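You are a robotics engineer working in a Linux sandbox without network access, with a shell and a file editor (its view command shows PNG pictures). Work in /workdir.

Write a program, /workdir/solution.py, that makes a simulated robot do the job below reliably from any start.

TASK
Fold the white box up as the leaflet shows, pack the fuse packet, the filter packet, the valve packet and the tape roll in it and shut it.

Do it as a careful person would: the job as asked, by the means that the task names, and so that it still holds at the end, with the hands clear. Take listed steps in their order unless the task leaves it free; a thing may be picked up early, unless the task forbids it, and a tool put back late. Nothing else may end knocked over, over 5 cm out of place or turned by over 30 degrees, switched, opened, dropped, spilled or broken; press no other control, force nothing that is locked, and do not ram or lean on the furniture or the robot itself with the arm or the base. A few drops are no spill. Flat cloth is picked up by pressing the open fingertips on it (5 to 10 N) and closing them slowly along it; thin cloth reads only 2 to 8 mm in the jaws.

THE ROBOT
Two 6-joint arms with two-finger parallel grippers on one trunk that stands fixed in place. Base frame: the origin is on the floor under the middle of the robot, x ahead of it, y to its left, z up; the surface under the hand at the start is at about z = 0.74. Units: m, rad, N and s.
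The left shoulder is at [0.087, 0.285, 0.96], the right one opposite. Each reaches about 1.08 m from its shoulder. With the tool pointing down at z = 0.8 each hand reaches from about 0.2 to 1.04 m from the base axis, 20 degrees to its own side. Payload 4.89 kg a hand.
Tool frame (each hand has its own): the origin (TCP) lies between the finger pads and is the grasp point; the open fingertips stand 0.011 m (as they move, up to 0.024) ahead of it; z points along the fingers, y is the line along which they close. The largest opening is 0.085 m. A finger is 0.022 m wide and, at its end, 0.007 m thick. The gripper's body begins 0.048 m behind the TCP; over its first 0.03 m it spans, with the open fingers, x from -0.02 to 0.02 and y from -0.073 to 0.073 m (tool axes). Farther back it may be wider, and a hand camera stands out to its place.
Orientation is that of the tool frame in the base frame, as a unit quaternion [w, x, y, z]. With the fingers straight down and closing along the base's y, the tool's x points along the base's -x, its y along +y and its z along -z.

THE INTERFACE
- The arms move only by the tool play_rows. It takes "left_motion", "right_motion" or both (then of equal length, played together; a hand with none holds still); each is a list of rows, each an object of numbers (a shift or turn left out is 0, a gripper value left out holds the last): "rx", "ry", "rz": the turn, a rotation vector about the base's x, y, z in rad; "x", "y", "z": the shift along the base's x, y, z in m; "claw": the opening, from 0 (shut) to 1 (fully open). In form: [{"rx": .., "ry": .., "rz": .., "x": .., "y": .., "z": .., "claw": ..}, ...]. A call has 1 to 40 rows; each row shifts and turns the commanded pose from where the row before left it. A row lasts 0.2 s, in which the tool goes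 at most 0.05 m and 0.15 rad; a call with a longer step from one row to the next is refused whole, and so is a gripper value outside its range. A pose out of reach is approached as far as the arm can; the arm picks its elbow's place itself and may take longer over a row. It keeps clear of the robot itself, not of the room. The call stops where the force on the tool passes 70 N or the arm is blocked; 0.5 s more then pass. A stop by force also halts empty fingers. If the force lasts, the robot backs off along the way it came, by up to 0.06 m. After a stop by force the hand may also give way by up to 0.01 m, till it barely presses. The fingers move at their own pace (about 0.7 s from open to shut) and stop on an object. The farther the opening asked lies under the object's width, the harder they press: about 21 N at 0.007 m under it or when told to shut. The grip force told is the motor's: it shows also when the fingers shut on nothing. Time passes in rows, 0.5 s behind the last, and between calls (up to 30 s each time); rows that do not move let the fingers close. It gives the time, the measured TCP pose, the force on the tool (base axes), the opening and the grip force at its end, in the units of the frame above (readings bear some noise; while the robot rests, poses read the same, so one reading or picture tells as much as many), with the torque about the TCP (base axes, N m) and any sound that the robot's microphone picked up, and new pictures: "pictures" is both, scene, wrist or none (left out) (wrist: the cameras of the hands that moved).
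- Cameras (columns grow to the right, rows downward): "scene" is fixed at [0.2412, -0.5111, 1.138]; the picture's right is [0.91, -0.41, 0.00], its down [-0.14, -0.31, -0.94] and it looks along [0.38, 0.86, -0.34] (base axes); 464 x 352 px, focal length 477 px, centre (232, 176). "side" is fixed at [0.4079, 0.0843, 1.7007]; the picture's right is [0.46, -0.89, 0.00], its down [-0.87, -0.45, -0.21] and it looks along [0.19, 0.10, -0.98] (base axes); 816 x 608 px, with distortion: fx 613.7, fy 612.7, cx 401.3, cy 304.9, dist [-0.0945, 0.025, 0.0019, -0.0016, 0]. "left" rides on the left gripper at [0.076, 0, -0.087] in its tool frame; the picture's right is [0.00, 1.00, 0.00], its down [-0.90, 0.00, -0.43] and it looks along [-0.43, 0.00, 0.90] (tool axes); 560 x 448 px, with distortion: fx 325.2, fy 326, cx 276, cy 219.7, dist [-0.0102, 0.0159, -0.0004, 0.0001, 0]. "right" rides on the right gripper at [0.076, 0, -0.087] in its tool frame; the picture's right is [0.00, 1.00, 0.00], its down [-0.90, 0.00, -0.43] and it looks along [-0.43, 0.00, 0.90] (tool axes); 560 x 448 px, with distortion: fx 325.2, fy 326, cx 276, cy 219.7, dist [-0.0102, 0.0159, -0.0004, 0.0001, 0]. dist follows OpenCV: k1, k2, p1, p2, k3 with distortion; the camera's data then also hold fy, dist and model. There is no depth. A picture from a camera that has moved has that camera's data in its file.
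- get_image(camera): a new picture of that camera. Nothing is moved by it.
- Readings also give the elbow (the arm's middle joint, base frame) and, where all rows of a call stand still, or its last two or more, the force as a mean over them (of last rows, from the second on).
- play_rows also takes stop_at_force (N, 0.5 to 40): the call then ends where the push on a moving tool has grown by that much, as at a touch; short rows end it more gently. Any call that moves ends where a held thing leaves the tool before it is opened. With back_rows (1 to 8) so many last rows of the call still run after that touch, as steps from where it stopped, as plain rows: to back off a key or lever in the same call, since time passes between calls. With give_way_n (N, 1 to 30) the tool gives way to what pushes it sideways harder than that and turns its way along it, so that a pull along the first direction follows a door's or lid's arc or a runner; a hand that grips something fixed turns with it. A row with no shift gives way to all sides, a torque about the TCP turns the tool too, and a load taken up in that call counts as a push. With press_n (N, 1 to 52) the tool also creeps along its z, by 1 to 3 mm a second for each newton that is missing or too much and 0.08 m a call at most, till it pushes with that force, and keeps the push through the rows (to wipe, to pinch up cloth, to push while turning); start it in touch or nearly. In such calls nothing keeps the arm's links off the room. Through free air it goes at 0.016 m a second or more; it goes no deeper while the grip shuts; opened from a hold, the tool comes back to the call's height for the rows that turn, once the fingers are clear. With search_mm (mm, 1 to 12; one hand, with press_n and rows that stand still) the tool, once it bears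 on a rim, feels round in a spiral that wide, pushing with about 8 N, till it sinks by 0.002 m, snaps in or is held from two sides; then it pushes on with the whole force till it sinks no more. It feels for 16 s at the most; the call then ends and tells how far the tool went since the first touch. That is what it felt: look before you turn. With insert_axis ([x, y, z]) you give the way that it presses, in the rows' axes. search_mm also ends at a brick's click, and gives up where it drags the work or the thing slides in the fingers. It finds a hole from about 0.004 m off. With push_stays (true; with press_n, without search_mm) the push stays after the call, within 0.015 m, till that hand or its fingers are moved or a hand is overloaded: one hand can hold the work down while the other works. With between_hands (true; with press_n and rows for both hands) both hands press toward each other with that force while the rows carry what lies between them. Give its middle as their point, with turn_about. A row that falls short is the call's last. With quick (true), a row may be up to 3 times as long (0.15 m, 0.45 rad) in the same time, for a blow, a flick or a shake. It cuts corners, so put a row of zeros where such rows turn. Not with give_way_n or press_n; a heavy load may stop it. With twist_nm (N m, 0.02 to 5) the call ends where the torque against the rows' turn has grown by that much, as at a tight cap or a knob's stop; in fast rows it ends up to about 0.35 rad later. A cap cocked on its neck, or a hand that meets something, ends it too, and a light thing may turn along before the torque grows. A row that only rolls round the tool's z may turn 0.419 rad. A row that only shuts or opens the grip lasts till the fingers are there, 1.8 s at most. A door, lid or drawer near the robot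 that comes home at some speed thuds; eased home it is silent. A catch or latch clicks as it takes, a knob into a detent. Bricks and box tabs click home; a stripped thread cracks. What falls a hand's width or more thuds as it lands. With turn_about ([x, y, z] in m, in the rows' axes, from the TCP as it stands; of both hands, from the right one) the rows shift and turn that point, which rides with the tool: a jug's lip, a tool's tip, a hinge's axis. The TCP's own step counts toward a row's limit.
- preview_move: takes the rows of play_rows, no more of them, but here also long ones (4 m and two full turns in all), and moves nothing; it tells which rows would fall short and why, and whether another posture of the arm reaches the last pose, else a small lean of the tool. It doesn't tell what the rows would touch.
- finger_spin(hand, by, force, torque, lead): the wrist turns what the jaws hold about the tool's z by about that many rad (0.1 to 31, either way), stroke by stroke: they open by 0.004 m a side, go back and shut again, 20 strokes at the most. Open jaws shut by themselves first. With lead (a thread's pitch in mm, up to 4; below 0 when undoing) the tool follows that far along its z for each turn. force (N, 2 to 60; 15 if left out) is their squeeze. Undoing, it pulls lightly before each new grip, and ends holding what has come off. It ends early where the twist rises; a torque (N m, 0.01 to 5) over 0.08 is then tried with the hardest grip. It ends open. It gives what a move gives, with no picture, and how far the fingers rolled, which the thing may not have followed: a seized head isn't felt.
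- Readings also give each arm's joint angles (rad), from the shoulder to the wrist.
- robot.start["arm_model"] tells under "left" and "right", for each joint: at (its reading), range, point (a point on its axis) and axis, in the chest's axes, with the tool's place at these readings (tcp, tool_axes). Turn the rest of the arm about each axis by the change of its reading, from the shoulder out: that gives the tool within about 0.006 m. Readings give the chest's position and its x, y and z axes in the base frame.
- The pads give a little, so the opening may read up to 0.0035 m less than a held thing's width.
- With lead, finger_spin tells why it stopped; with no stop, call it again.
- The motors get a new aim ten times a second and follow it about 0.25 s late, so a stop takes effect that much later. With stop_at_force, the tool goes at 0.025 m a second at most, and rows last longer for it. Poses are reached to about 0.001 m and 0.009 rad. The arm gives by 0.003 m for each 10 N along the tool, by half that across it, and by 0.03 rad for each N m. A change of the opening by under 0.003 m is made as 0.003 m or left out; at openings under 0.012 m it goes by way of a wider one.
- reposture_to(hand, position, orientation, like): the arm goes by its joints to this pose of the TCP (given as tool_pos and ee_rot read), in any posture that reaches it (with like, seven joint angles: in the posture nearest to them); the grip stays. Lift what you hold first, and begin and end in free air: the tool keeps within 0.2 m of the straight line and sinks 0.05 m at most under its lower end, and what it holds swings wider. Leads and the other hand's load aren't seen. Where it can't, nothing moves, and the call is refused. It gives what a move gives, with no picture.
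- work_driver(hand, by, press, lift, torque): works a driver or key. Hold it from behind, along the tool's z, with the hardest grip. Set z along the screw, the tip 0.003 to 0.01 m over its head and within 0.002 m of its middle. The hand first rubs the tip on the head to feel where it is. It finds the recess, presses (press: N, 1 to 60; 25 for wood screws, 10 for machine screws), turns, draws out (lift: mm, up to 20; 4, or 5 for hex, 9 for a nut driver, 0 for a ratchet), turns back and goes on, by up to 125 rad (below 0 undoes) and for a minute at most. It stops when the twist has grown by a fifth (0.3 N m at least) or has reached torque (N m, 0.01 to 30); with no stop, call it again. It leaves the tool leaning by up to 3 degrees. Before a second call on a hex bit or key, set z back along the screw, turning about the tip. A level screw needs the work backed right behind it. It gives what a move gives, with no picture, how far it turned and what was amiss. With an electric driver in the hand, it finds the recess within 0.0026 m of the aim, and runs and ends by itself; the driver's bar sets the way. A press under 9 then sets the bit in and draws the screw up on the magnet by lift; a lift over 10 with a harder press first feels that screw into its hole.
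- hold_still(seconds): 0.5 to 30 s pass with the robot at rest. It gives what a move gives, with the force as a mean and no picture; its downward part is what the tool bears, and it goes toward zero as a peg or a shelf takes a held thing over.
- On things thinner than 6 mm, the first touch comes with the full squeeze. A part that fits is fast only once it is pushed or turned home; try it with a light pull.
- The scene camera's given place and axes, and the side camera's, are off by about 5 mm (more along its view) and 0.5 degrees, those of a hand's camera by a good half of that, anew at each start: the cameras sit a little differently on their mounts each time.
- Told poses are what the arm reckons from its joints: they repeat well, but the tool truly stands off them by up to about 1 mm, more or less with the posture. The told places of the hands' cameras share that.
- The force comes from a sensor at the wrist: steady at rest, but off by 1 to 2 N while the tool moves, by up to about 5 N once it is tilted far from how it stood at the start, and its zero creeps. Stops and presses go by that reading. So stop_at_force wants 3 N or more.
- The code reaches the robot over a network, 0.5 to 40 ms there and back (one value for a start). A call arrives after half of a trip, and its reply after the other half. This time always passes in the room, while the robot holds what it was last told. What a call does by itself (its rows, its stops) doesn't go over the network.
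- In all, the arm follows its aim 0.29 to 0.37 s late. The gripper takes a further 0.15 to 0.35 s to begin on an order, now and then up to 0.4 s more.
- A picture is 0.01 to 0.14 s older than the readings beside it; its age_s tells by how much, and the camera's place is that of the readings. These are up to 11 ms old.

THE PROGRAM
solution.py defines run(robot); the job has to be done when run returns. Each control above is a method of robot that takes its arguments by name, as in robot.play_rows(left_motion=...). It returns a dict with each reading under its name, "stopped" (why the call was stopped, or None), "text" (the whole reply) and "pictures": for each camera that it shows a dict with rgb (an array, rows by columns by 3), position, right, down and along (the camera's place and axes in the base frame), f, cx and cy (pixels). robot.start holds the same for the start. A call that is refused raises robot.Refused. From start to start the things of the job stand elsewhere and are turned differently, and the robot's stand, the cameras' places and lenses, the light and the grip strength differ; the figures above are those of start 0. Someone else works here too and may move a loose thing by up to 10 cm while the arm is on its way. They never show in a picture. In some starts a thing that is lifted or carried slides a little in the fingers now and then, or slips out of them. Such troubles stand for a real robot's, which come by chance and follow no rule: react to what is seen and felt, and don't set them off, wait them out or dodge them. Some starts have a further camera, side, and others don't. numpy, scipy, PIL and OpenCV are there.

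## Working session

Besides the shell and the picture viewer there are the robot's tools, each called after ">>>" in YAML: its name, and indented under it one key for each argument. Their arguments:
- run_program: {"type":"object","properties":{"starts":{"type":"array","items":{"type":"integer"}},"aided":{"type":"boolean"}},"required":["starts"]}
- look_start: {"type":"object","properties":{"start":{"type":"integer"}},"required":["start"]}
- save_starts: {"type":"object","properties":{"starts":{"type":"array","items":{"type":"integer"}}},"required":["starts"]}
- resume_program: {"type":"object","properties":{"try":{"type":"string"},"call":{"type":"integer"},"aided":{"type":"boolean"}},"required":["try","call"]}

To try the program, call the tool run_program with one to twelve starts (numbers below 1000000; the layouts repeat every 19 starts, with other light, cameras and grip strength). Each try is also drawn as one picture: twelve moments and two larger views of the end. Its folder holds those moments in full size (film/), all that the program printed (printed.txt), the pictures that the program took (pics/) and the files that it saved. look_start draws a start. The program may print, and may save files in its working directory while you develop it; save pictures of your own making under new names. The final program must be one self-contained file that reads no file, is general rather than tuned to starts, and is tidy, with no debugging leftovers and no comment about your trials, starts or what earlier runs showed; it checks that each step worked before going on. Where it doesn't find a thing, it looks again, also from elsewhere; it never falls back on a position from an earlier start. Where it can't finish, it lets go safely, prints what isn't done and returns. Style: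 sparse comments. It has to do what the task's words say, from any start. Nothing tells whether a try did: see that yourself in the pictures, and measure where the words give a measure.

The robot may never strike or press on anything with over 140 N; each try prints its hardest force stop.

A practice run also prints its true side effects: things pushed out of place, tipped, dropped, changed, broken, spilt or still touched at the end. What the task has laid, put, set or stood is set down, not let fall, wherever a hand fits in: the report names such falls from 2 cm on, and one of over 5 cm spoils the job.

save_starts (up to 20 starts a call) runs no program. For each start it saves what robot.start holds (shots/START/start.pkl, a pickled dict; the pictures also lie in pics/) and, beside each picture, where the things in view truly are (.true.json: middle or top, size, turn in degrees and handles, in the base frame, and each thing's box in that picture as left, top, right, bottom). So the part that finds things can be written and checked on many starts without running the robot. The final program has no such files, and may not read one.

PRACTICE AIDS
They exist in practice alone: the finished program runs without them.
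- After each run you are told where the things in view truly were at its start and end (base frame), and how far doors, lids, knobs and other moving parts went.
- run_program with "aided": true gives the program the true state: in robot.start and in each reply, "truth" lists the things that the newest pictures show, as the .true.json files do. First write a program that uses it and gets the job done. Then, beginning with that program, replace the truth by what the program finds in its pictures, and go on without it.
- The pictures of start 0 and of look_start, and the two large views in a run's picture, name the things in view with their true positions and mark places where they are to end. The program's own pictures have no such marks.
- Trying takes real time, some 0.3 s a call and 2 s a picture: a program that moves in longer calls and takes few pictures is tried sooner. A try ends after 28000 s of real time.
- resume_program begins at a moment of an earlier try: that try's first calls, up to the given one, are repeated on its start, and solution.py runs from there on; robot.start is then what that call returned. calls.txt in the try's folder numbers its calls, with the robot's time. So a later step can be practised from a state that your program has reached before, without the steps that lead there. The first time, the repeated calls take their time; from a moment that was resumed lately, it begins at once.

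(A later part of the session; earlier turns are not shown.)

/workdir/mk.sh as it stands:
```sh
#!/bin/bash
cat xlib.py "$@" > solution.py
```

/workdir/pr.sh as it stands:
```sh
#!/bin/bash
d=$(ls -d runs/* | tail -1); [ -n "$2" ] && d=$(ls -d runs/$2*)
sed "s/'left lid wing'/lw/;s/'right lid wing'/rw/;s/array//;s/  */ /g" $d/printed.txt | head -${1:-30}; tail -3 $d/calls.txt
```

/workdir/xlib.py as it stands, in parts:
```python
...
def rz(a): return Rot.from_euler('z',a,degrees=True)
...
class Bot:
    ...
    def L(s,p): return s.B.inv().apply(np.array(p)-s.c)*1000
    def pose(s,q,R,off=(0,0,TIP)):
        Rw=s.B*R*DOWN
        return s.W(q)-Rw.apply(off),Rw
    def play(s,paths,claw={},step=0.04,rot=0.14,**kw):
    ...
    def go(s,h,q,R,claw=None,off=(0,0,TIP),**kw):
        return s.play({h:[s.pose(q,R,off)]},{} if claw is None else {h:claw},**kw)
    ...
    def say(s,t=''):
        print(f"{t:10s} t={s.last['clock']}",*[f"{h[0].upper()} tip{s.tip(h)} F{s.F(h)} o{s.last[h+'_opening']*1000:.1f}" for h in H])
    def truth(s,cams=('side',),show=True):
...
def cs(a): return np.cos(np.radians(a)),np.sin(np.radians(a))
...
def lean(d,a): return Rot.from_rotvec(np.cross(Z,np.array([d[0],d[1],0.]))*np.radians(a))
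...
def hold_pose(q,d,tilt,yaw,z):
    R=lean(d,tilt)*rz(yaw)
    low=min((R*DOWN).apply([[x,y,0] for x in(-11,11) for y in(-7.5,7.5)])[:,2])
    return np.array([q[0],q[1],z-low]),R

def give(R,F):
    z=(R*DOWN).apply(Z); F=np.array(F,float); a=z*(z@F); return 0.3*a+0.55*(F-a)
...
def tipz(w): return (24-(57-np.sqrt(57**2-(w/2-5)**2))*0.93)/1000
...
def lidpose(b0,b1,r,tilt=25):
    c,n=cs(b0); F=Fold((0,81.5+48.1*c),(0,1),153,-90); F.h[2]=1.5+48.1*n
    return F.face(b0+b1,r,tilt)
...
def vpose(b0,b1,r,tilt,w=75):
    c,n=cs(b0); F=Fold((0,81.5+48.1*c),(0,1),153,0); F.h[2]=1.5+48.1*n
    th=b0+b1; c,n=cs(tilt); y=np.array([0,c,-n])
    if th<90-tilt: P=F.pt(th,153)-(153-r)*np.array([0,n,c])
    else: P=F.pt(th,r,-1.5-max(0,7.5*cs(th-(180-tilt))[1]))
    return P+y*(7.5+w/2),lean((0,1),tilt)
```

>>> resume_program:
  try: "027_start0"
  call: 260
  aided: true

```text
start 0: the program ran to its end; ended at 485 s after 50 calls; force stops 1, the hardest at 70 N; side effects: none; picture: runs/039_start0/film.png
truly, at the start (base frame, m): white box middle [0.522, 0.152, 0.741], turned 6.0 degrees; fuse packet middle [0.692, 0.445, 0.748], turned 167.0 degrees; white box inside top [0.522, 0.154, 0.743], turned 6.0 degrees; filter packet middle [0.735, 0.221, 0.749], turned -12.0 degrees; valve packet middle [0.734, 0.082, 0.749], turned -7.0 degrees; tape roll middle [0.668, -0.051, 0.748], turned -104.0 degrees; white box inner wall middle [0.538, -0.007, 0.741], turned to 0.0 degrees (shut 90.0, open 0.0); white box wall top middle [0.535, 0.02, 0.741], turned to -0.0 degrees (shut 90.0, open 0.0); white box lid middle [0.502, 0.357, 0.741], turned to 0.0 degrees (shut 90.0, open 0.0); white box front wall middle [0.532, 0.047, 0.741], turned to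 -0.0 degrees (shut 90.0, open 0.0); white box lid flap middle [0.493, 0.453, 0.741], turned to 0.0 degrees (shut 90.0, open 0.0); white box right lid wing middle [0.607, 0.371, 0.741], turned to 0.0 degrees (shut 90.0, open 0.0); white box back wall middle [0.512, 0.257, 0.741], turned to -0.0 degrees (shut 90.0, open 0.0); white box left lid wing middle [0.397, 0.35, 0.741], turned to 0.0 degrees (shut 90.0, open 0.0); white box right front ear middle [0.647, 0.056, 0.741], turned to -0.0 degrees (shut 90.0, open 0.0); white box left front ear middle [0.417, 0.034, 0.741], turned to -0.0 degrees (shut 90.0, open 0.0)
truly, at the end (base frame, m): white box middle [0.468, -0.085, 0.741], turned 0.0 degrees; fuse packet middle [0.692, 0.445, 0.748], turned 167.0 degrees; white box inside top [0.468, -0.083, 0.743], turned 0.0 degrees; filter packet middle [0.735, 0.221, 0.749], turned -12.0 degrees; valve packet middle [0.734, 0.082, 0.749], turned -7.0 degrees; tape roll middle [0.668, -0.051, 0.748], turned -104.0 degrees; white box wall top middle [0.468, -0.163, 0.789], turned to 93.0 degrees (shut 90.0, open 0.0); white box inner wall middle [0.468, -0.159, 0.766], turned to 86.2 degrees (shut 90.0, open 0.0); white box front wall middle [0.468, -0.167, 0.766], turned to 89.4 degrees (shut 90.0, open 0.0); white box lid flap middle [0.469, 0.129, 0.909], turned to 50.3 degrees (shut 90.0, open 0.0); white box right side middle [0.559, -0.085, 0.766], turned to 91.1 degrees (shut 90.0, open 0.0); white box left side middle [0.377, -0.084, 0.766], turned to 91.1 degrees (shut 90.0, open 0.0); white box lid middle [0.469, 0.083, 0.832], turned to 6.8 degrees (shut 90.0, open 0.0); white box left back ear middle [0.405, -0.008, 0.765], turned to 94.2 degrees (shut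 90.0, open 0.0); white box right back ear middle [0.533, -0.008, 0.765], turned to 92.7 degrees (shut 90.0, open 0.0); white box left lid wing middle [0.384, 0.071, 0.846], turned to 94.5 degrees (shut 90.0, open 0.0)
truly, parts that move: white box inner wall turns from 90 (shut) to 0 (open) degrees: 0 at the start, 0 to 86.2 on the way, 86.2 at the end; white box wall top turns from 90 (shut) to 0 (open) degrees: -0 at the start, -0 to 93.2 on the way, 93 at the end; white box lid turns from 90 (shut) to 0 (open) degrees: 0 at the start, 0 to 19.7 on the way, 6.8 at the end; white box front wall turns from 90 (shut) to 0 (open) degrees: -0 at the start, -0 to 89.4 on the way, 89.4 at the end; white box lid flap turns from 90 (shut) to 0 (open) degrees: 0 at the start, 0 to 103.1 on the way, 50.3 at the end; white box right lid wing turns from 90 (shut) to 0 (open) degrees: 0 at the start, 0 to 160.2 on the way, 94.7 at the end; white box back wall turns from 90 (shut) to 0 (open) degrees: -0 at the start, -0.2 to 91 on the way, 42.2 at the end; white box left lid wing turns from 90 (shut) to 0 (open) degrees: 0 at the start, -0.1 to 160.1 on the way, 94.5 at the end
hold       t=422.2 L tip[ -0.1 339.9  90.1] F[ 0.1 -0.1 -0.7] o0.0 R tip[ -0.  175.3   2.7] F[ 0.2 -5.5 45.1] o0.0
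in         t=426.5 L tip[  0.2 332.    0.1] F[ 0.8 38.   2.9] o0.0 R tip[  0.4 171.4   2.7] F[ -1.2 -17.5  46.1] o0.0
top        t=429.9 L tip[ -0.9 305.7  34.5] F[ 0.2  3.3 -2. ] o0.0 R tip[  0.4 171.4   2.7] F[ -1.1 -17.1  45.7] o0.0
   box (array([ 1., -2.,  2.]), 0.0, 0) {'lid flap': 72.3, 'left lid wing': 94.6, 'right lid wing': 94.7, 'left back ear': 94.1, 'right back ear': 92.6, 'left side': 91.2, 'right side': 91.2, 'inner wall': 86.0}
   box (array([ 1., -2.,  2.]), 0.0, 0) {'lid flap': 34.3, 'left lid wing': 94.6, 'right lid wing': 94.7, 'left back ear': 94.1, 'right back ear': 92.6, 'left side': 91.2, 'right side': 91.2, 'inner wall': 86.0}
   >> stopped in row 4 (left hand): the force on the tool passed its limit at 70 N (the readings are from after the stop); the commanded pose is now the measured one
flap       t=437.2 L tip[  0.8 285.9  24.1] F[0.1 5.  0.1] o0.0 R tip[  0.9 171.2   4.1] F[-0.4 -1.8  7.3] o0.0
   box (array([ 1., -2.,  1.]), 0.0, 0) {'lid flap': 103.1}
   box (array([ 1., -2.,  2.]), 0.0, 0) {'lid flap': 50.7}
hold       t=449.3 L tip[  0.6 315.5  61.7] F[-1.3  1.1 -0.7] o34.0 R tip[ 0.6 14.7  6.3] F[ 2.2 -0.1 18.8] o0.0
pinch      t=452.0 L tip[  0.2 291.7  18.5] F[-0.9  0.3 -0.4] o3.2 R tip[ 0.5 14.7  6.3] F[ 1.7 -0.3 19. ] o0.0
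   box (array([0., 0., 1.]), 0.0, 0) {'lid flap': 61.0, 'back wall': 0.1, 'lid': 0.4}
   box (array([0., 0., 1.]), 0.0, 0) {'lid flap': 58.2, 'back wall': 49.7, 'lid': 11.5}
let        t=462.1 L tip[  1.  275.  145.2] F[-0.4  0.4 -0.9] o42.8 R tip[ 0.1 14.3  6.2] F[ 2.2 -1.8 18.5] o0.0
   box (array([ 0., -1.,  1.]), 0.0, 0) {'lid flap': 50.8, 'back wall': 15.8}
           t=473.3 L tip[ 0.7 85.5 63.4] F[-2.9  7.4  6. ] o0.0 R tip[ 0.1 14.4  6. ] F[ 1.7 -2.1 19.1] o0.0
   box (array([ 0., -1.,  1.]), 0.0, 0) {'lid': 19.4, 'back wall': 90.9}
   box (array([ 0., -1.,  1.]), 0.0, 0) {'lid flap': 50.3, 'back wall': 42.4}
   box (array([-1., -1.,  1.]), 0.0, 0) {'lid flap': 50.3, 'lid': 6.8}
```

```bash
cd /workdir && ./pr.sh 8
```

```text
hold t=422.2 L tip[ -0.1 339.9 90.1] F[ 0.1 -0.1 -0.7] o0.0 R tip[ -0. 175.3 2.7] F[ 0.2 -5.5 45.1] o0.0
in t=426.5 L tip[ 0.2 332. 0.1] F[ 0.8 38. 2.9] o0.0 R tip[ 0.4 171.4 2.7] F[ -1.2 -17.5 46.1] o0.0
top t=429.9 L tip[ -0.9 305.7 34.5] F[ 0.2 3.3 -2. ] o0.0 R tip[ 0.4 171.4 2.7] F[ -1.1 -17.1 45.7] o0.0
 box (([ 1., -2., 2.]), 0.0, 0) {'lid flap': 72.3, lw: 94.6, rw: 94.7, 'left back ear': 94.1, 'right back ear': 92.6, 'left side': 91.2, 'right side': 91.2, 'inner wall': 86.0}
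 box (([ 1., -2., 2.]), 0.0, 0) {'lid flap': 34.3, lw: 94.6, rw: 94.7, 'left back ear': 94.1, 'right back ear': 92.6, 'left side': 91.2, 'right side': 91.2, 'inner wall': 86.0}
 >> stopped in row 4 (left hand): the force on the tool passed its limit at 70 N (the readings are from after the stop); the commanded pose is now the measured one
flap t=437.2 L tip[ 0.8 285.9 24.1] F[0.1 5. 0.1] o0.0 R tip[ 0.9 171.2 4.1] F[-0.4 -1.8 7.3] o0.0
 box (([ 1., -2., 1.]), 0.0, 0) {'lid flap': 103.1}
308 483.8 s hold_still
309 484.8 s play_rows
310 484.8 s get_image
```

```bash
cd /workdir && cat > e14.py <<'EOF'
def run(robot):
    b=Bot(robot); b.c=np.array([0.468,-0.085,0.74]); b.B=rz(0); h='left'
    N=('back wall','lid flap','lid')
    def sh(): 
        th=b.truth(cams=('side',),show=False); bx=th.get('white box')
        print('   box',bx and (b.L(bx['centre']),bx['yaw'],bx['tilt']),{k[10:]:t['now'] for k,t in th.items() if k[10:] in N})
    w=75; off=(0,0,tipz(w))
    def V(*x): return b.pose(*vpose(*x),off=off)
    p,R=vpose(42,7,130,28); b.go(h,p+[0,25,0],R,claw=w/85)
    p,R=hold_pose((0,-79+11*.74),(0,-1),42,90,51)
    b.go('right',p+[0,0,20],R); b.go('right',p+[0,0,4],R); b.go('right',p-[0,0,10],R,step=0.003); b.say('hold'); sh()
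    for x in [(42,7,130),(65,12,130),(85,18,115),(90,30,85),(90,45,75),(90,57,72)]:
        b.play({h:[V(*x,28)]},step=0.015); b.say(str(x)); sh()
    b.go('right',p+[0,0,3],R,step=0.004); b.go('right',(0,-130,66),lean((0,-1),15)*rz(90)); sh()
    def back(b1,vb=80,t=28):
        c,n=cs(t); z=51.2+(81.5-(83-w*c))*np.tan(np.radians(90-b1))-w*n
        return b.pose(np.array([0,vb-w/2*c,z+w/2*n]),lean((0,1),t),off=off)
    b.play({h:[V(90,62,72,28),back(68,83)]},step=0.008); b.say('back'); sh()
    R=lean((0,-1),15)*rz(90)
    def fin(v): return b.pose((0,v-10.6,57.5),R)
    for v,vb in [(-90,83),(-80,82),(-72,81),(-65,80)]:
        b.play({h:[back(68,vb)],'right':[fin(v)]},step=0.005); b.say(str(v)); sh()
    robot.get_image(camera='scene')
    for b1 in (74,79):
        b.play({h:[back(b1,80)]},step=0.003); b.say(str(b1)); sh()
    b.play({h:[back(80,83)],'right':[fin(-110)]},step=0.008); sh()
    for b1 in (86,90,94):
        b.play({h:[back(b1,83)]},step=0.003); b.say(str(b1)); sh()
    b.last=robot.hold_still(seconds=3)
    b.play({h:[back(85,88),back(50,100)]},step=0.008); sh()
    b.play({h:[b.pose((0,150,150),rz(0))],'right':[b.pose((0,-200,150),rz(0))]}); sh()
    b.last=robot.hold_still(seconds=30); sh(); robot.get_image(camera='scene')
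EOF
./mk.sh e14.py
```

```text
(no output)
```

>>> resume_program:
  try: "039_start0"
  call: 309
  aided: true

```text
start 0: the program ran to its end; ended at 558 s after 51 calls; force stops 1, the hardest at 70 N; side effects: none; picture: runs/040_start0/film.png
truly, at the start (base frame, m): white box middle [0.522, 0.152, 0.741], turned 6.0 degrees; fuse packet middle [0.692, 0.445, 0.748], turned 167.0 degrees; white box inside top [0.522, 0.154, 0.743], turned 6.0 degrees; filter packet middle [0.735, 0.221, 0.749], turned -12.0 degrees; valve packet middle [0.734, 0.082, 0.749], turned -7.0 degrees; tape roll middle [0.668, -0.051, 0.748], turned -104.0 degrees; white box inner wall middle [0.538, -0.007, 0.741], turned to 0.0 degrees (shut 90.0, open 0.0); white box wall top middle [0.535, 0.02, 0.741], turned to -0.0 degrees (shut 90.0, open 0.0); white box lid middle [0.502, 0.357, 0.741], turned to 0.0 degrees (shut 90.0, open 0.0); white box front wall middle [0.532, 0.047, 0.741], turned to -0.0 degrees (shut 90.0, open 0.0); white box lid flap middle [0.493, 0.453, 0.741], turned to 0.0 degrees (shut 90.0, open 0.0); white box right lid wing middle [0.607, 0.371, 0.741], turned to 0.0 degrees (shut 90.0, open 0.0); white box back wall middle [0.512, 0.257, 0.741], turned to -0.0 degrees (shut 90.0, open 0.0); white box left lid wing middle [0.397, 0.35, 0.741], turned to 0.0 degrees (shut 90.0, open 0.0); white box right front ear middle [0.647, 0.056, 0.741], turned to -0.0 degrees (shut 90.0, open 0.0); white box left front ear middle [0.417, 0.034, 0.741], turned to -0.0 degrees (shut 90.0, open 0.0)
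truly, at the end (base frame, m): white box middle [0.468, -0.09, 0.741], turned 0.0 degrees; fuse packet middle [0.692, 0.445, 0.748], turned 167.0 degrees; white box inside top [0.468, -0.088, 0.743], turned 0.0 degrees; filter packet middle [0.735, 0.221, 0.749], turned -12.0 degrees; valve packet middle [0.734, 0.082, 0.749], turned -7.0 degrees; tape roll middle [0.668, -0.051, 0.748], turned -104.0 degrees; white box lid middle [0.468, 0.0, 0.853], turned to 53.4 degrees (shut 90.0, open 0.0); white box lid flap middle [0.468, -0.035, 0.94], turned to 32.9 degrees (shut 90.0, open 0.0); white box left lid wing middle [0.382, -0.018, 0.851], turned to 93.0 degrees (shut 90.0, open 0.0); white box right lid wing middle [0.554, -0.018, 0.851], turned to 93.1 degrees (shut 90.0, open 0.0); white box back wall middle [0.468, 0.006, 0.761], turned to 52.3 degrees (shut 90.0, open 0.0); white box wall top middle [0.468, -0.169, 0.789], turned to 92.9 degrees (shut 90.0, open 0.0); white box left back ear middle [0.404, -0.011, 0.765], turned to 89.3 degrees (shut 90.0, open 0.0); white box right back ear middle [0.532, -0.011, 0.765], turned to 89.3 degrees (shut 90.0, open 0.0); white box front wall middle [0.468, -0.172, 0.766], turned to 89.4 degrees (shut 90.0, open 0.0); white box inner wall middle [0.468, -0.165, 0.766], turned to 86.2 degrees (shut 90.0, open 0.0)
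truly, parts that move: white box inner wall turns from 90 (shut) to 0 (open) degrees: 0 at the start, 0 to 86.2 on the way, 86.2 at the end; white box wall top turns from 90 (shut) to 0 (open) degrees: -0 at the start, -0 to 93.2 on the way, 92.9 at the end; white box lid turns from 90 (shut) to 0 (open) degrees: 0 at the start, -0.3 to 91.2 on the way, 53.4 at the end; white box front wall turns from 90 (shut) to 0 (open) degrees: -0 at the start, -0 to 89.9 on the way, 89.4 at the end; white box lid flap turns from 90 (shut) to 0 (open) degrees: 0 at the start, 0 to 103.1 on the way, 32.9 at the end; white box right lid wing turns from 90 (shut) to 0 (open) degrees: 0 at the start, 0 to 94.7 on the way, 93.1 at the end; white box back wall turns from 90 (shut) to 0 (open) degrees: -0 at the start, -0.2 to 91 on the way, 52.3 at the end; white box left lid wing turns from 90 (shut) to 0 (open) degrees: 0 at the start, 0 to 94.7 on the way, 93 at the end
8 L tip[-0.7 45.4 51.8] F[-1.3  2.   1.2] o75.2 R tip[   0.5 -129.9   66.2] F[0.7 0.1 0.9] o0.0
   box (array([ 1., -8.,  1.]), 0.0, 0) {'back wall': 90.6, 'lid': 63.5, 'lid flap': 50.3}
-90        t=505.9 L tip[-0.5 46.2 52.4] F[-1.1  2.9  2.6] o75.6 R tip[   0.3 -101.    57.4] F[ 0.1 -2.6  1.4] o0.0
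   box (array([ 1., -8.,  1.]), 0.0, 0) {'lid flap': 56.1, 'back wall': 90.4, 'lid': 63.1}
-80        t=506.9 L tip[-0.2 44.4 53.4] F[-2.5  2.2  4.9] o77.6 R tip[  0.5 -90.9  57.8] F[ 0.4 -2.7  0.9] o0.0
   box (array([ 1., -8.,  1.]), 0.0, 0) {'lid flap': 66.7, 'lid': 66.3, 'back wall': 85.8}
-72        t=508.6 L tip[-0.  43.8 54.4] F[-1.8  1.6  6.2] o78.8 R tip[  0.4 -83.1  57.4] F[ 0.6 -3.8  1.4] o0.0
   box (array([ 1., -8.,  1.]), 0.0, 0) {'lid flap': 76.0, 'lid': 67.0, 'back wall': 83.5}
-65        t=510.3 L tip[ 0.1 43.3 54.8] F[-2.6  4.2  7.2] o79.2 R tip[  0.1 -75.6  56.8] F[ 0.9 -4.3  1.6] o0.0
   box (array([ 1., -8.,  1.]), 0.0, 0) {'lid flap': 86.5, 'lid': 65.8, 'back wall': 83.2}
74         t=512.2 L tip[ 0.2 43.  46. ] F[-1.9  3.5  6.4] o80.5 R tip[ -0.  -75.3  57.3] F[ 0.2 -3.1  1.8] o0.0
   box (array([ 1., -8.,  1.]), 0.0, 0) {'lid flap': 86.7, 'lid': 65.6, 'back wall': 83.1}
79         t=513.4 L tip[ 0.4 43.1 43.1] F[-0.7  3.5 11.8] o80.8 R tip[ -0.  -75.4  56.9] F[ 0.3 -3.8  1.6] o0.0
   box (array([ 1., -8.,  1.]), 0.0, 0) {'lid flap': 86.7, 'back wall': 83.1, 'lid': 65.8}
   >> stopped in row 4 (left hand): the held thing left the tool; the commanded pose is now the measured one
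   box (array([ 1., -7.,  1.]), 0.0, 0) {'lid flap': 51.6, 'back wall': 86.2, 'lid': 68.8}
86         t=516.5 L tip[ 0.3 44.2 32.8] F[-1.5 -0.1 10.2] o79.9 R tip[  0.1 -98.6  57.3] F[ 0.8 -2.   1.4] o0.0
   box (array([ 1., -7.,  2.]), 0.0, 1) {'lid flap': 46.5, 'back wall': 84.6, 'lid': 72.1}
90         t=517.6 L tip[ 0.4 45.1 29.8] F[-1.4  3.1 11.8] o79.2 R tip[  0.1 -98.7  57.2] F[ 0.6 -2.9  1.1] o0.0
   box (array([ 1., -6., 11.]), 0.0, 7) {'lid flap': 34.5, 'back wall': 85.9, 'lid': 79.2}
94         t=518.7 L tip[ 0.5 46.6 24.5] F[-1.9  5.8 11.5] o78.8 R tip[  0.1 -98.7  57.5] F[ 0.7 -3.6  1.3] o0.0
   box (array([ 1., -4., 20.]), 0.0, 14) {'lid flap': 12.9, 'back wall': 87.0, 'lid': 89.3}
   box (array([ 0., -4.,  1.]), 0.0, 0) {'lid': 59.3, 'back wall': 77.6, 'lid flap': 32.9}
   box (array([ 0., -5.,  1.]), 0.0, 0) {'lid': 53.4, 'lid flap': 32.9, 'back wall': 52.3}
   box (array([ 0., -5.,  1.]), 0.0, 0) {'lid': 53.4, 'lid flap': 32.9, 'back wall': 52.3}
```

```bash
cd /workdir && ./pr.sh 24
```

```text
hold t=491.5 L tip[ -0.9 272.6 106.1] F[-1.3 0.9 -0.7] o75.2 R tip[ 0.7 -70.6 57.4] F[-5.3 0.8 30.9] o0.0
 box (([0., 0., 2.]), 0.0, 0) {'lid flap': 50.3, 'lid': 6.8}
(42, 7, 130) t=492.8 L tip[ -1.6 243.5 97.2] F[-1.5 1.1 -0.6] o75.2 R tip[ 0.7 -70.7 57.4] F[-5. 1.4 30.3] o0.0
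 box (([0., 0., 2.]), 0.0, 0) {'lid flap': 50.3, 'lid': 7.0}
(65, 12, 130) t=494.6 L tip[ -1.3 167.6 141.6] F[-2.4 1.2 -1. ] o74.9 R tip[ 0.9 -70.9 57.4] F[-4.6 0.3 30.3] o0.0
 box (([0., 0., 3.]), 0.0, 1) {'lid': 9.6, 'lid flap': 50.3, 'back wall': 67.1}
(85, 18, 115) t=496.3 L tip[ -1. 96.8 131.9] F[-1. 1.2 -0.5] o74.9 R tip[ 0.9 -70.9 57.4] F[-4.7 0.9 30.8] o0.0
 box (([1., 0., 2.]), 0.0, 0) {'lid': 13.0, 'lid flap': 50.3, 'back wall': 88.3}
(90, 30, 85) t=497.6 L tip[-1.3 76.2 94.9] F[-0.7 1.8 1.2] o75.2 R tip[ 1. -70.7 57.4] F[-4.4 1.3 30.6] o0.0
 box (([1., 0., 2.]), 0.0, 0) {'lid': 28.2, 'back wall': 90.6, 'lid flap': 50.3}
(90, 45, 75) t=498.6 L tip[-1.4 65. 74.5] F[-2.4 1.5 1.2] o75.2 R tip[ 1. -70.6 57.4] F[-4.2 1.4 30.7] o0.0
 box (([1., 0., 1.]), 0.0, 0) {'lid': 43.4, 'back wall': 90.6, 'lid flap': 50.3}
(90, 57, 72) t=499.7 L tip[-1.3 56.9 61.1] F[-1.8 1.1 0.8] o75.6 R tip[ 1.1 -70.6 57.4] F[-4.4 1.5 30.4] o0.0
 box (([1., 0., 1.]), 0.0, 0) {'lid': 55.6, 'lid flap': 50.3, 'back wall': 90.6}
 box (([1., 0., 1.]), 0.0, 0) {'lid': 55.7, 'back wall': 90.6, 'lid flap': 50.3}
back t=503.8 L tip[-0.7 45.4 51.8] F[-1.3 2. 1.2] o75.2 R tip[ 0.5 -129.9 66.2] F[0.7 0.1 0.9] o0.0
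 box (([ 1., -8., 1.]), 0.0, 0) {'back wall': 90.6, 'lid': 63.5, 'lid flap': 50.3}
-90 t=505.9 L tip[-0.5 46.2 52.4] F[-1.1 2.9 2.6] o75.6 R tip[ 0.3 -101. 57.4] F[ 0.1 -2.6 1.4] o0.0
 box (([ 1., -8., 1.]), 0.0, 0) {'lid flap': 56.1, 'back wall': 90.4, 'lid': 63.1}
-80 t=506.9 L tip[-0.2 44.4 53.4] F[-2.5 2.2 4.9] o77.6 R tip[ 0.5 -90.9 57.8] F[ 0.4 -2.7 0.9] o0.0
 box (([ 1., -8., 1.]), 0.0, 0) {'lid flap': 66.7, 'lid': 66.3, 'back wall': 85.8}
-72 t=508.6 L tip[-0. 43.8 54.4] F[-1.8 1.6 6.2] o78.8 R tip[ 0.4 -83.1 57.4] F[ 0.6 -3.8 1.4] o0.0
 box (([ 1., -8., 1.]), 0.0, 0) {'lid flap': 76.0, 'lid': 67.0, 'back wall': 83.5}
-65 t=510.3 L tip[ 0.1 43.3 54.8] F[-2.6 4.2 7.2] o79.2 R tip[ 0.1 -75.6 56.8] F[ 0.9 -4.3 1.6] o0.0
358 558.2 s hold_still
359 558.3 s get_image
360 558.3 s get_image
```

```bash
cd /workdir && cat >> xlib.py <<'EOF'
def stamp(b1,rc,N=0,fa=0):
    c,n=cs(90+b1); P=np.array([0,81.5,49.6])+rc*np.array([0,c,n])+1.5*np.array([0,n,-c]); R=lean((0,1),90-b1)*rz(-90)
    c,n=cs(fa); return P-give(R,(0,N*n,N*c)),R
EOF
cat > e14.py <<'EOF'
def run(robot):
    b=Bot(robot); b.c=np.array([0.468,-0.085,0.74]); b.B=rz(0); h='left'
    N=('back wall','lid flap','lid')
    def sh(): 
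        th=b.truth(cams=('side',),show=False); bx=th.get('white box')
        print('   box',bx and (b.L(bx['centre']),bx['yaw'],bx['tilt']),{k[10:]:t['now'] for k,t in th.items() if k[10:] in N})
    p,R=hold_pose((0,-79+11*.74),(0,-1),42,90,51)
    b.go('right',p+[0,0,20],R); b.go('right',p+[0,0,4],R); b.go('right',p-[0,0,10],R,step=0.003); b.say('hold')
    b.play({h:[b.pose(*lidpose(*x)) for x in [(42,7,130),(65,12,130),(85,18,115),(90,30,90),(90,45,70),(90,54,55,34)]]},step=0.015); b.say(); sh()
    for x in [(55,35,5,35),(55,18,8,25),(55,6,14,18),(55,6,38,14)]:
        b.go(h,*stamp(*x),step=0.005); b.say(str(x)); sh()
    b.go('right',p+[0,0,3],R,step=0.004); b.go('right',(0,-130,66),lean((0,-1),15)*rz(90)); sh()
    b.go(h,*stamp(67,6,38,8),step=0.005,rot=0.05); b.say('67'); sh()
    R=lean((0,-1),15)*rz(90)
    def fin(v): return b.pose((0,v-10.6,57.5),R)
    for v in [-90,-75,-65]:
        b.play({'right':[fin(v)]},step=0.005); b.say(str(v)); sh()
    for b1 in (74,80):
        b.go(h,*stamp(b1,6,38,6),step=0.005,rot=0.04); b.say(str(b1)); sh()
    b.play({'right':[fin(-110)]},step=0.008); sh()
    for b1 in (86,92):
        b.go(h,*stamp(b1,6,38,3),step=0.005,rot=0.04); b.say(str(b1)); sh()
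    b.last=robot.hold_still(seconds=3)
    b.go(h,*stamp(90,6,-20,0),step=0.004); sh()
    b.play({h:[b.pose((0,150,150),rz(-90))],'right':[b.pose((0,-200,150),rz(0))]}); sh()
    b.last=robot.hold_still(seconds=30); sh(); robot.get_image(camera='scene')
EOF
./mk.sh e14.py
```

```text
(no output)
```

>>> resume_program:
  try: "039_start0"
  call: 309
  aided: true

```text
start 0: the program ran to its end; ended at 554 s after 42 calls; force stops 0; side effects: none; picture: runs/041_start0/film.png
truly, at the start (base frame, m): white box middle [0.522, 0.152, 0.741], turned 6.0 degrees; fuse packet middle [0.692, 0.445, 0.748], turned 167.0 degrees; white box inside top [0.522, 0.154, 0.743], turned 6.0 degrees; filter packet middle [0.735, 0.221, 0.749], turned -12.0 degrees; valve packet middle [0.734, 0.082, 0.749], turned -7.0 degrees; tape roll middle [0.668, -0.051, 0.748], turned -104.0 degrees; white box inner wall middle [0.538, -0.007, 0.741], turned to 0.0 degrees (shut 90.0, open 0.0); white box wall top middle [0.535, 0.02, 0.741], turned to -0.0 degrees (shut 90.0, open 0.0); white box lid middle [0.502, 0.357, 0.741], turned to 0.0 degrees (shut 90.0, open 0.0); white box front wall middle [0.532, 0.047, 0.741], turned to -0.0 degrees (shut 90.0, open 0.0); white box lid flap middle [0.493, 0.453, 0.741], turned to 0.0 degrees (shut 90.0, open 0.0); white box right lid wing middle [0.607, 0.371, 0.741], turned to 0.0 degrees (shut 90.0, open 0.0); white box back wall middle [0.512, 0.257, 0.741], turned to -0.0 degrees (shut 90.0, open 0.0); white box left lid wing middle [0.397, 0.35, 0.741], turned to 0.0 degrees (shut 90.0, open 0.0); white box right front ear middle [0.647, 0.056, 0.741], turned to -0.0 degrees (shut 90.0, open 0.0);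 white box left front ear middle [0.417, 0.034, 0.741], turned to -0.0 degrees (shut 90.0, open 0.0)
truly, at the end (base frame, m): white box middle [0.468, -0.104, 0.741], turned 0.0 degrees; fuse packet middle [0.692, 0.445, 0.748], turned 167.0 degrees; white box inside top [0.468, -0.102, 0.743], turned 0.0 degrees; filter packet middle [0.735, 0.221, 0.749], turned -12.0 degrees; valve packet middle [0.734, 0.082, 0.749], turned -7.0 degrees; tape roll middle [0.668, -0.051, 0.748], turned -104.0 degrees; white box lid middle [0.468, -0.011, 0.854], turned to 51.0 degrees (shut 90.0, open 0.0); white box lid flap middle [0.468, -0.044, 0.94], turned to 39.3 degrees (shut 90.0, open 0.0); white box left lid wing middle [0.382, -0.029, 0.853], turned to 94.5 degrees (shut 90.0, open 0.0); white box right lid wing middle [0.553, -0.029, 0.853], turned to 94.5 degrees (shut 90.0, open 0.0); white box wall top middle [0.468, -0.182, 0.789], turned to 92.9 degrees (shut 90.0, open 0.0); white box back wall middle [0.468, -0.007, 0.761], turned to 52.4 degrees (shut 90.0, open 0.0); white box front wall middle [0.468, -0.185, 0.766], turned to 89.4 degrees (shut 90.0, open 0.0); white box inner wall middle [0.468, -0.178, 0.766], turned to 86.2 degrees (shut 90.0, open 0.0); white box left back ear middle [0.404, -0.026, 0.765], turned to 91.8 degrees (shut 90.0, open 0.0); white box right back ear middle [0.532, -0.026, 0.765], turned to 91.5 degrees (shut 90.0, open 0.0)
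truly, parts that move: white box inner wall turns from 90 (shut) to 0 (open) degrees: 0 at the start, 0 to 86.2 on the way, 86.2 at the end; white box wall top turns from 90 (shut) to 0 (open) degrees: -0 at the start, -0 to 93 on the way, 92.9 at the end; white box lid turns from 90 (shut) to 0 (open) degrees: 0 at the start, 0 to 85.7 on the way, 51 at the end; white box front wall turns from 90 (shut) to 0 (open) degrees: -0 at the start, -0 to 89.5 on the way, 89.4 at the end; white box lid flap turns from 90 (shut) to 0 (open) degrees: 0 at the start, 0 to 93.5 on the way, 39.3 at the end; white box right lid wing turns from 90 (shut) to 0 (open) degrees: 0 at the start, 0 to 94.6 on the way, 94.5 at the end; white box back wall turns from 90 (shut) to 0 (open) degrees: -0 at the start, -0 to 91.3 on the way, 52.4 at the end; white box left lid wing turns from 90 (shut) to 0 (open) degrees: 0 at the start, 0 to 94.5 on the way, 94.5 at the end
, 14, 18) t=497.5 L tip[-0.1 77.6 54. ] F[-0.6  2.3 11.1] o0.0 R tip[  1.  -70.7  57.6] F[-3.8  1.2 30.2] o0.0
   box (array([1., 0., 1.]), 0.0, 0) {'back wall': 90.6, 'lid flap': 50.1, 'lid': 53.8}
(55, 6, 38, 14) t=498.6 L tip[ 0.2 78.7 52.7] F[-4.2  4.6 27.6] o0.0 R tip[  1.  -70.8  57.5] F[-2.9  1.4 29.3] o0.0
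   box (array([1., 0., 1.]), 0.0, 0) {'back wall': 90.7, 'lid flap': 50.1, 'lid': 54.7}
   box (array([1., 0., 1.]), 0.0, 0) {'back wall': 90.7, 'lid': 54.7, 'lid flap': 50.1}
67         t=503.2 L tip[ 1.  77.8 51.4] F[-1.   4.9 24.1] o0.0 R tip[  -0.  -129.1   66.2] F[ 0.4 -0.2  1.2] o0.0
   box (array([ 1., -1.,  1.]), 0.0, 0) {'back wall': 90.7, 'lid flap': 50.1, 'lid': 66.9}
-90        t=505.3 L tip[ 0.9 77.5 51.4] F[-0.9  3.7 24.2] o0.0 R tip[   0.4 -100.2   57.7] F[ 0.1 -0.5  1.4] o0.0
   box (array([ 1., -1.,  1.]), 0.0, 0) {'lid flap': 50.2, 'back wall': 90.7, 'lid': 67.0}
-75        t=506.5 L tip[ 1.  77.8 52. ] F[-3.2  5.6 26.4] o0.0 R tip[  0.2 -86.1  57.9] F[ 1.8 -3.9  1.3] o0.0
   box (array([ 1., -1.,  1.]), 0.0, 0) {'lid flap': 75.6, 'back wall': 90.7, 'lid': 62.1}
-65        t=507.6 L tip[ 1.5 78.1 52.8] F[-3.5  6.7 27.5] o0.0 R tip[ -0.1 -76.1  57.5] F[ 1.3 -3.4  1.3] o0.0
   box (array([ 1., -1.,  1.]), 0.0, 0) {'lid flap': 91.0, 'back wall': 90.7, 'lid': 60.0}
74         t=509.1 L tip[ 1.5 78.1 53.8] F[-4.1  8.1 30.9] o0.0 R tip[ -0.2 -76.   56.7] F[ 1.2 -3.6  1.4] o0.0
   box (array([ 1., -1.,  1.]), -1.0, 0) {'lid flap': 92.2, 'back wall': 90.8, 'lid': 60.0}
80         t=510.3 L tip[ 1.5 77.8 55. ] F[-3.7 15.3 34.4] o0.0 R tip[ -0.2 -76.   56.6] F[ 2.2 -4.1  1.6] o0.0
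   box (array([ 1., -2.,  1.]), -1.0, 0) {'lid flap': 93.5, 'back wall': 91.3, 'lid': 59.4}
   box (array([ 2., -3.,  1.]), -1.0, 0) {'lid flap': 34.4, 'back wall': 91.3, 'lid': 78.6}
86         t=513.5 L tip[ 1.9 75.1 50.5] F[-0.4  2.4 25.4] o0.0 R tip[   0.1 -119.9   58.3] F[ 0.1 -0.2  1.7] o0.0
   box (array([ 2., -3.,  1.]), -1.0, 0) {'lid flap': 39.1, 'back wall': 91.0, 'lid': 85.3}
92         t=514.7 L tip[ 1.8 74.6 51.3] F[-0.7  7.2 27.7] o0.0 R tip[  -0.  -119.9   58.3] F[0.2 0.4 1.7] o0.0
   box (array([ 2., -3.,  1.]), -1.0, 0) {'lid flap': 35.5, 'back wall': 91.2, 'lid': 85.5}
   box (array([ 0., -6.,  1.]), 0.0, 0) {'lid flap': 39.3, 'back wall': 87.2, 'lid': 68.3}
   box (array([  0., -19.,   1.]), 0.0, 0) {'lid': 51.0, 'lid flap': 39.3, 'back wall': 52.4}
   box (array([  0., -19.,   1.]), 0.0, 0) {'lid': 51.0, 'lid flap': 39.3, 'back wall': 52.4}
```

```bash
cd /workdir && ./pr.sh 18
```

```text
hold t=488.5 L tip[ 1.7 282.3 105.9] F[-1.1 1.1 -0.8] o0.0 R tip[ 0.6 -70.8 57.6] F[-5.6 1. 30.9] o0.0
 t=493.7 L tip[-0.7 47.6 77.8] F[-2. 1.1 2.5] o0.0 R tip[ 0.9 -70.7 57.6] F[-4.6 1.1 30.5] o0.0
 box (([1., 0., 1.]), 0.0, 0) {'lid': 52.3, 'lid flap': 50.2, 'back wall': 90.6}
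(55, 35, 5, 35) t=494.8 L tip[-0. 53.3 71.1] F[-3.2 1.5 4.4] o0.0 R tip[ 0.9 -70.7 57.6] F[-4.6 1. 30.4] o0.0
 box (([1., 0., 1.]), 0.0, 0) {'lid': 54.6, 'lid flap': 50.1, 'back wall': 90.6}
(55, 18, 8, 25) t=496.2 L tip[-0.1 67.4 61.2] F[-1.3 1.4 6.4] o0.0 R tip[ 1. -70.7 57.6] F[-4.6 1.2 30.8] o0.0
 box (([1., 0., 1.]), 0.0, 0) {'back wall': 90.6, 'lid flap': 50.1, 'lid': 54.1}
(55, 6, 14, 18) t=497.5 L tip[-0.1 77.6 54. ] F[-0.6 2.3 11.1] o0.0 R tip[ 1. -70.7 57.6] F[-3.8 1.2 30.2] o0.0
 box (([1., 0., 1.]), 0.0, 0) {'back wall': 90.6, 'lid flap': 50.1, 'lid': 53.8}
(55, 6, 38, 14) t=498.6 L tip[ 0.2 78.7 52.7] F[-4.2 4.6 27.6] o0.0 R tip[ 1. -70.8 57.5] F[-2.9 1.4 29.3] o0.0
 box (([1., 0., 1.]), 0.0, 0) {'back wall': 90.7, 'lid flap': 50.1, 'lid': 54.7}
 box (([1., 0., 1.]), 0.0, 0) {'back wall': 90.7, 'lid': 54.7, 'lid flap': 50.1}
67 t=503.2 L tip[ 1. 77.8 51.4] F[-1. 4.9 24.1] o0.0 R tip[ -0. -129.1 66.2] F[ 0.4 -0.2 1.2] o0.0
 box (([ 1., -1., 1.]), 0.0, 0) {'back wall': 90.7, 'lid flap': 50.1, 'lid': 66.9}
-90 t=505.3 L tip[ 0.9 77.5 51.4] F[-0.9 3.7 24.2] o0.0 R tip[ 0.4 -100.2 57.7] F[ 0.1 -0.5 1.4] o0.0
 box (([ 1., -1., 1.]), 0.0, 0) {'lid flap': 50.2, 'back wall': 90.7, 'lid': 67.0}
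-75 t=506.5 L tip[ 1. 77.8 52. ] F[-3.2 5.6 26.4] o0.0 R tip[ 0.2 -86.1 57.9] F[ 1.8 -3.9 1.3] o0.0
 box (([ 1., -1., 1.]), 0.0, 0) {'lid flap': 75.6, 'back wall': 90.7, 'lid': 62.1}
349 553.5 s hold_still
350 553.5 s get_image
351 553.5 s get_image
```

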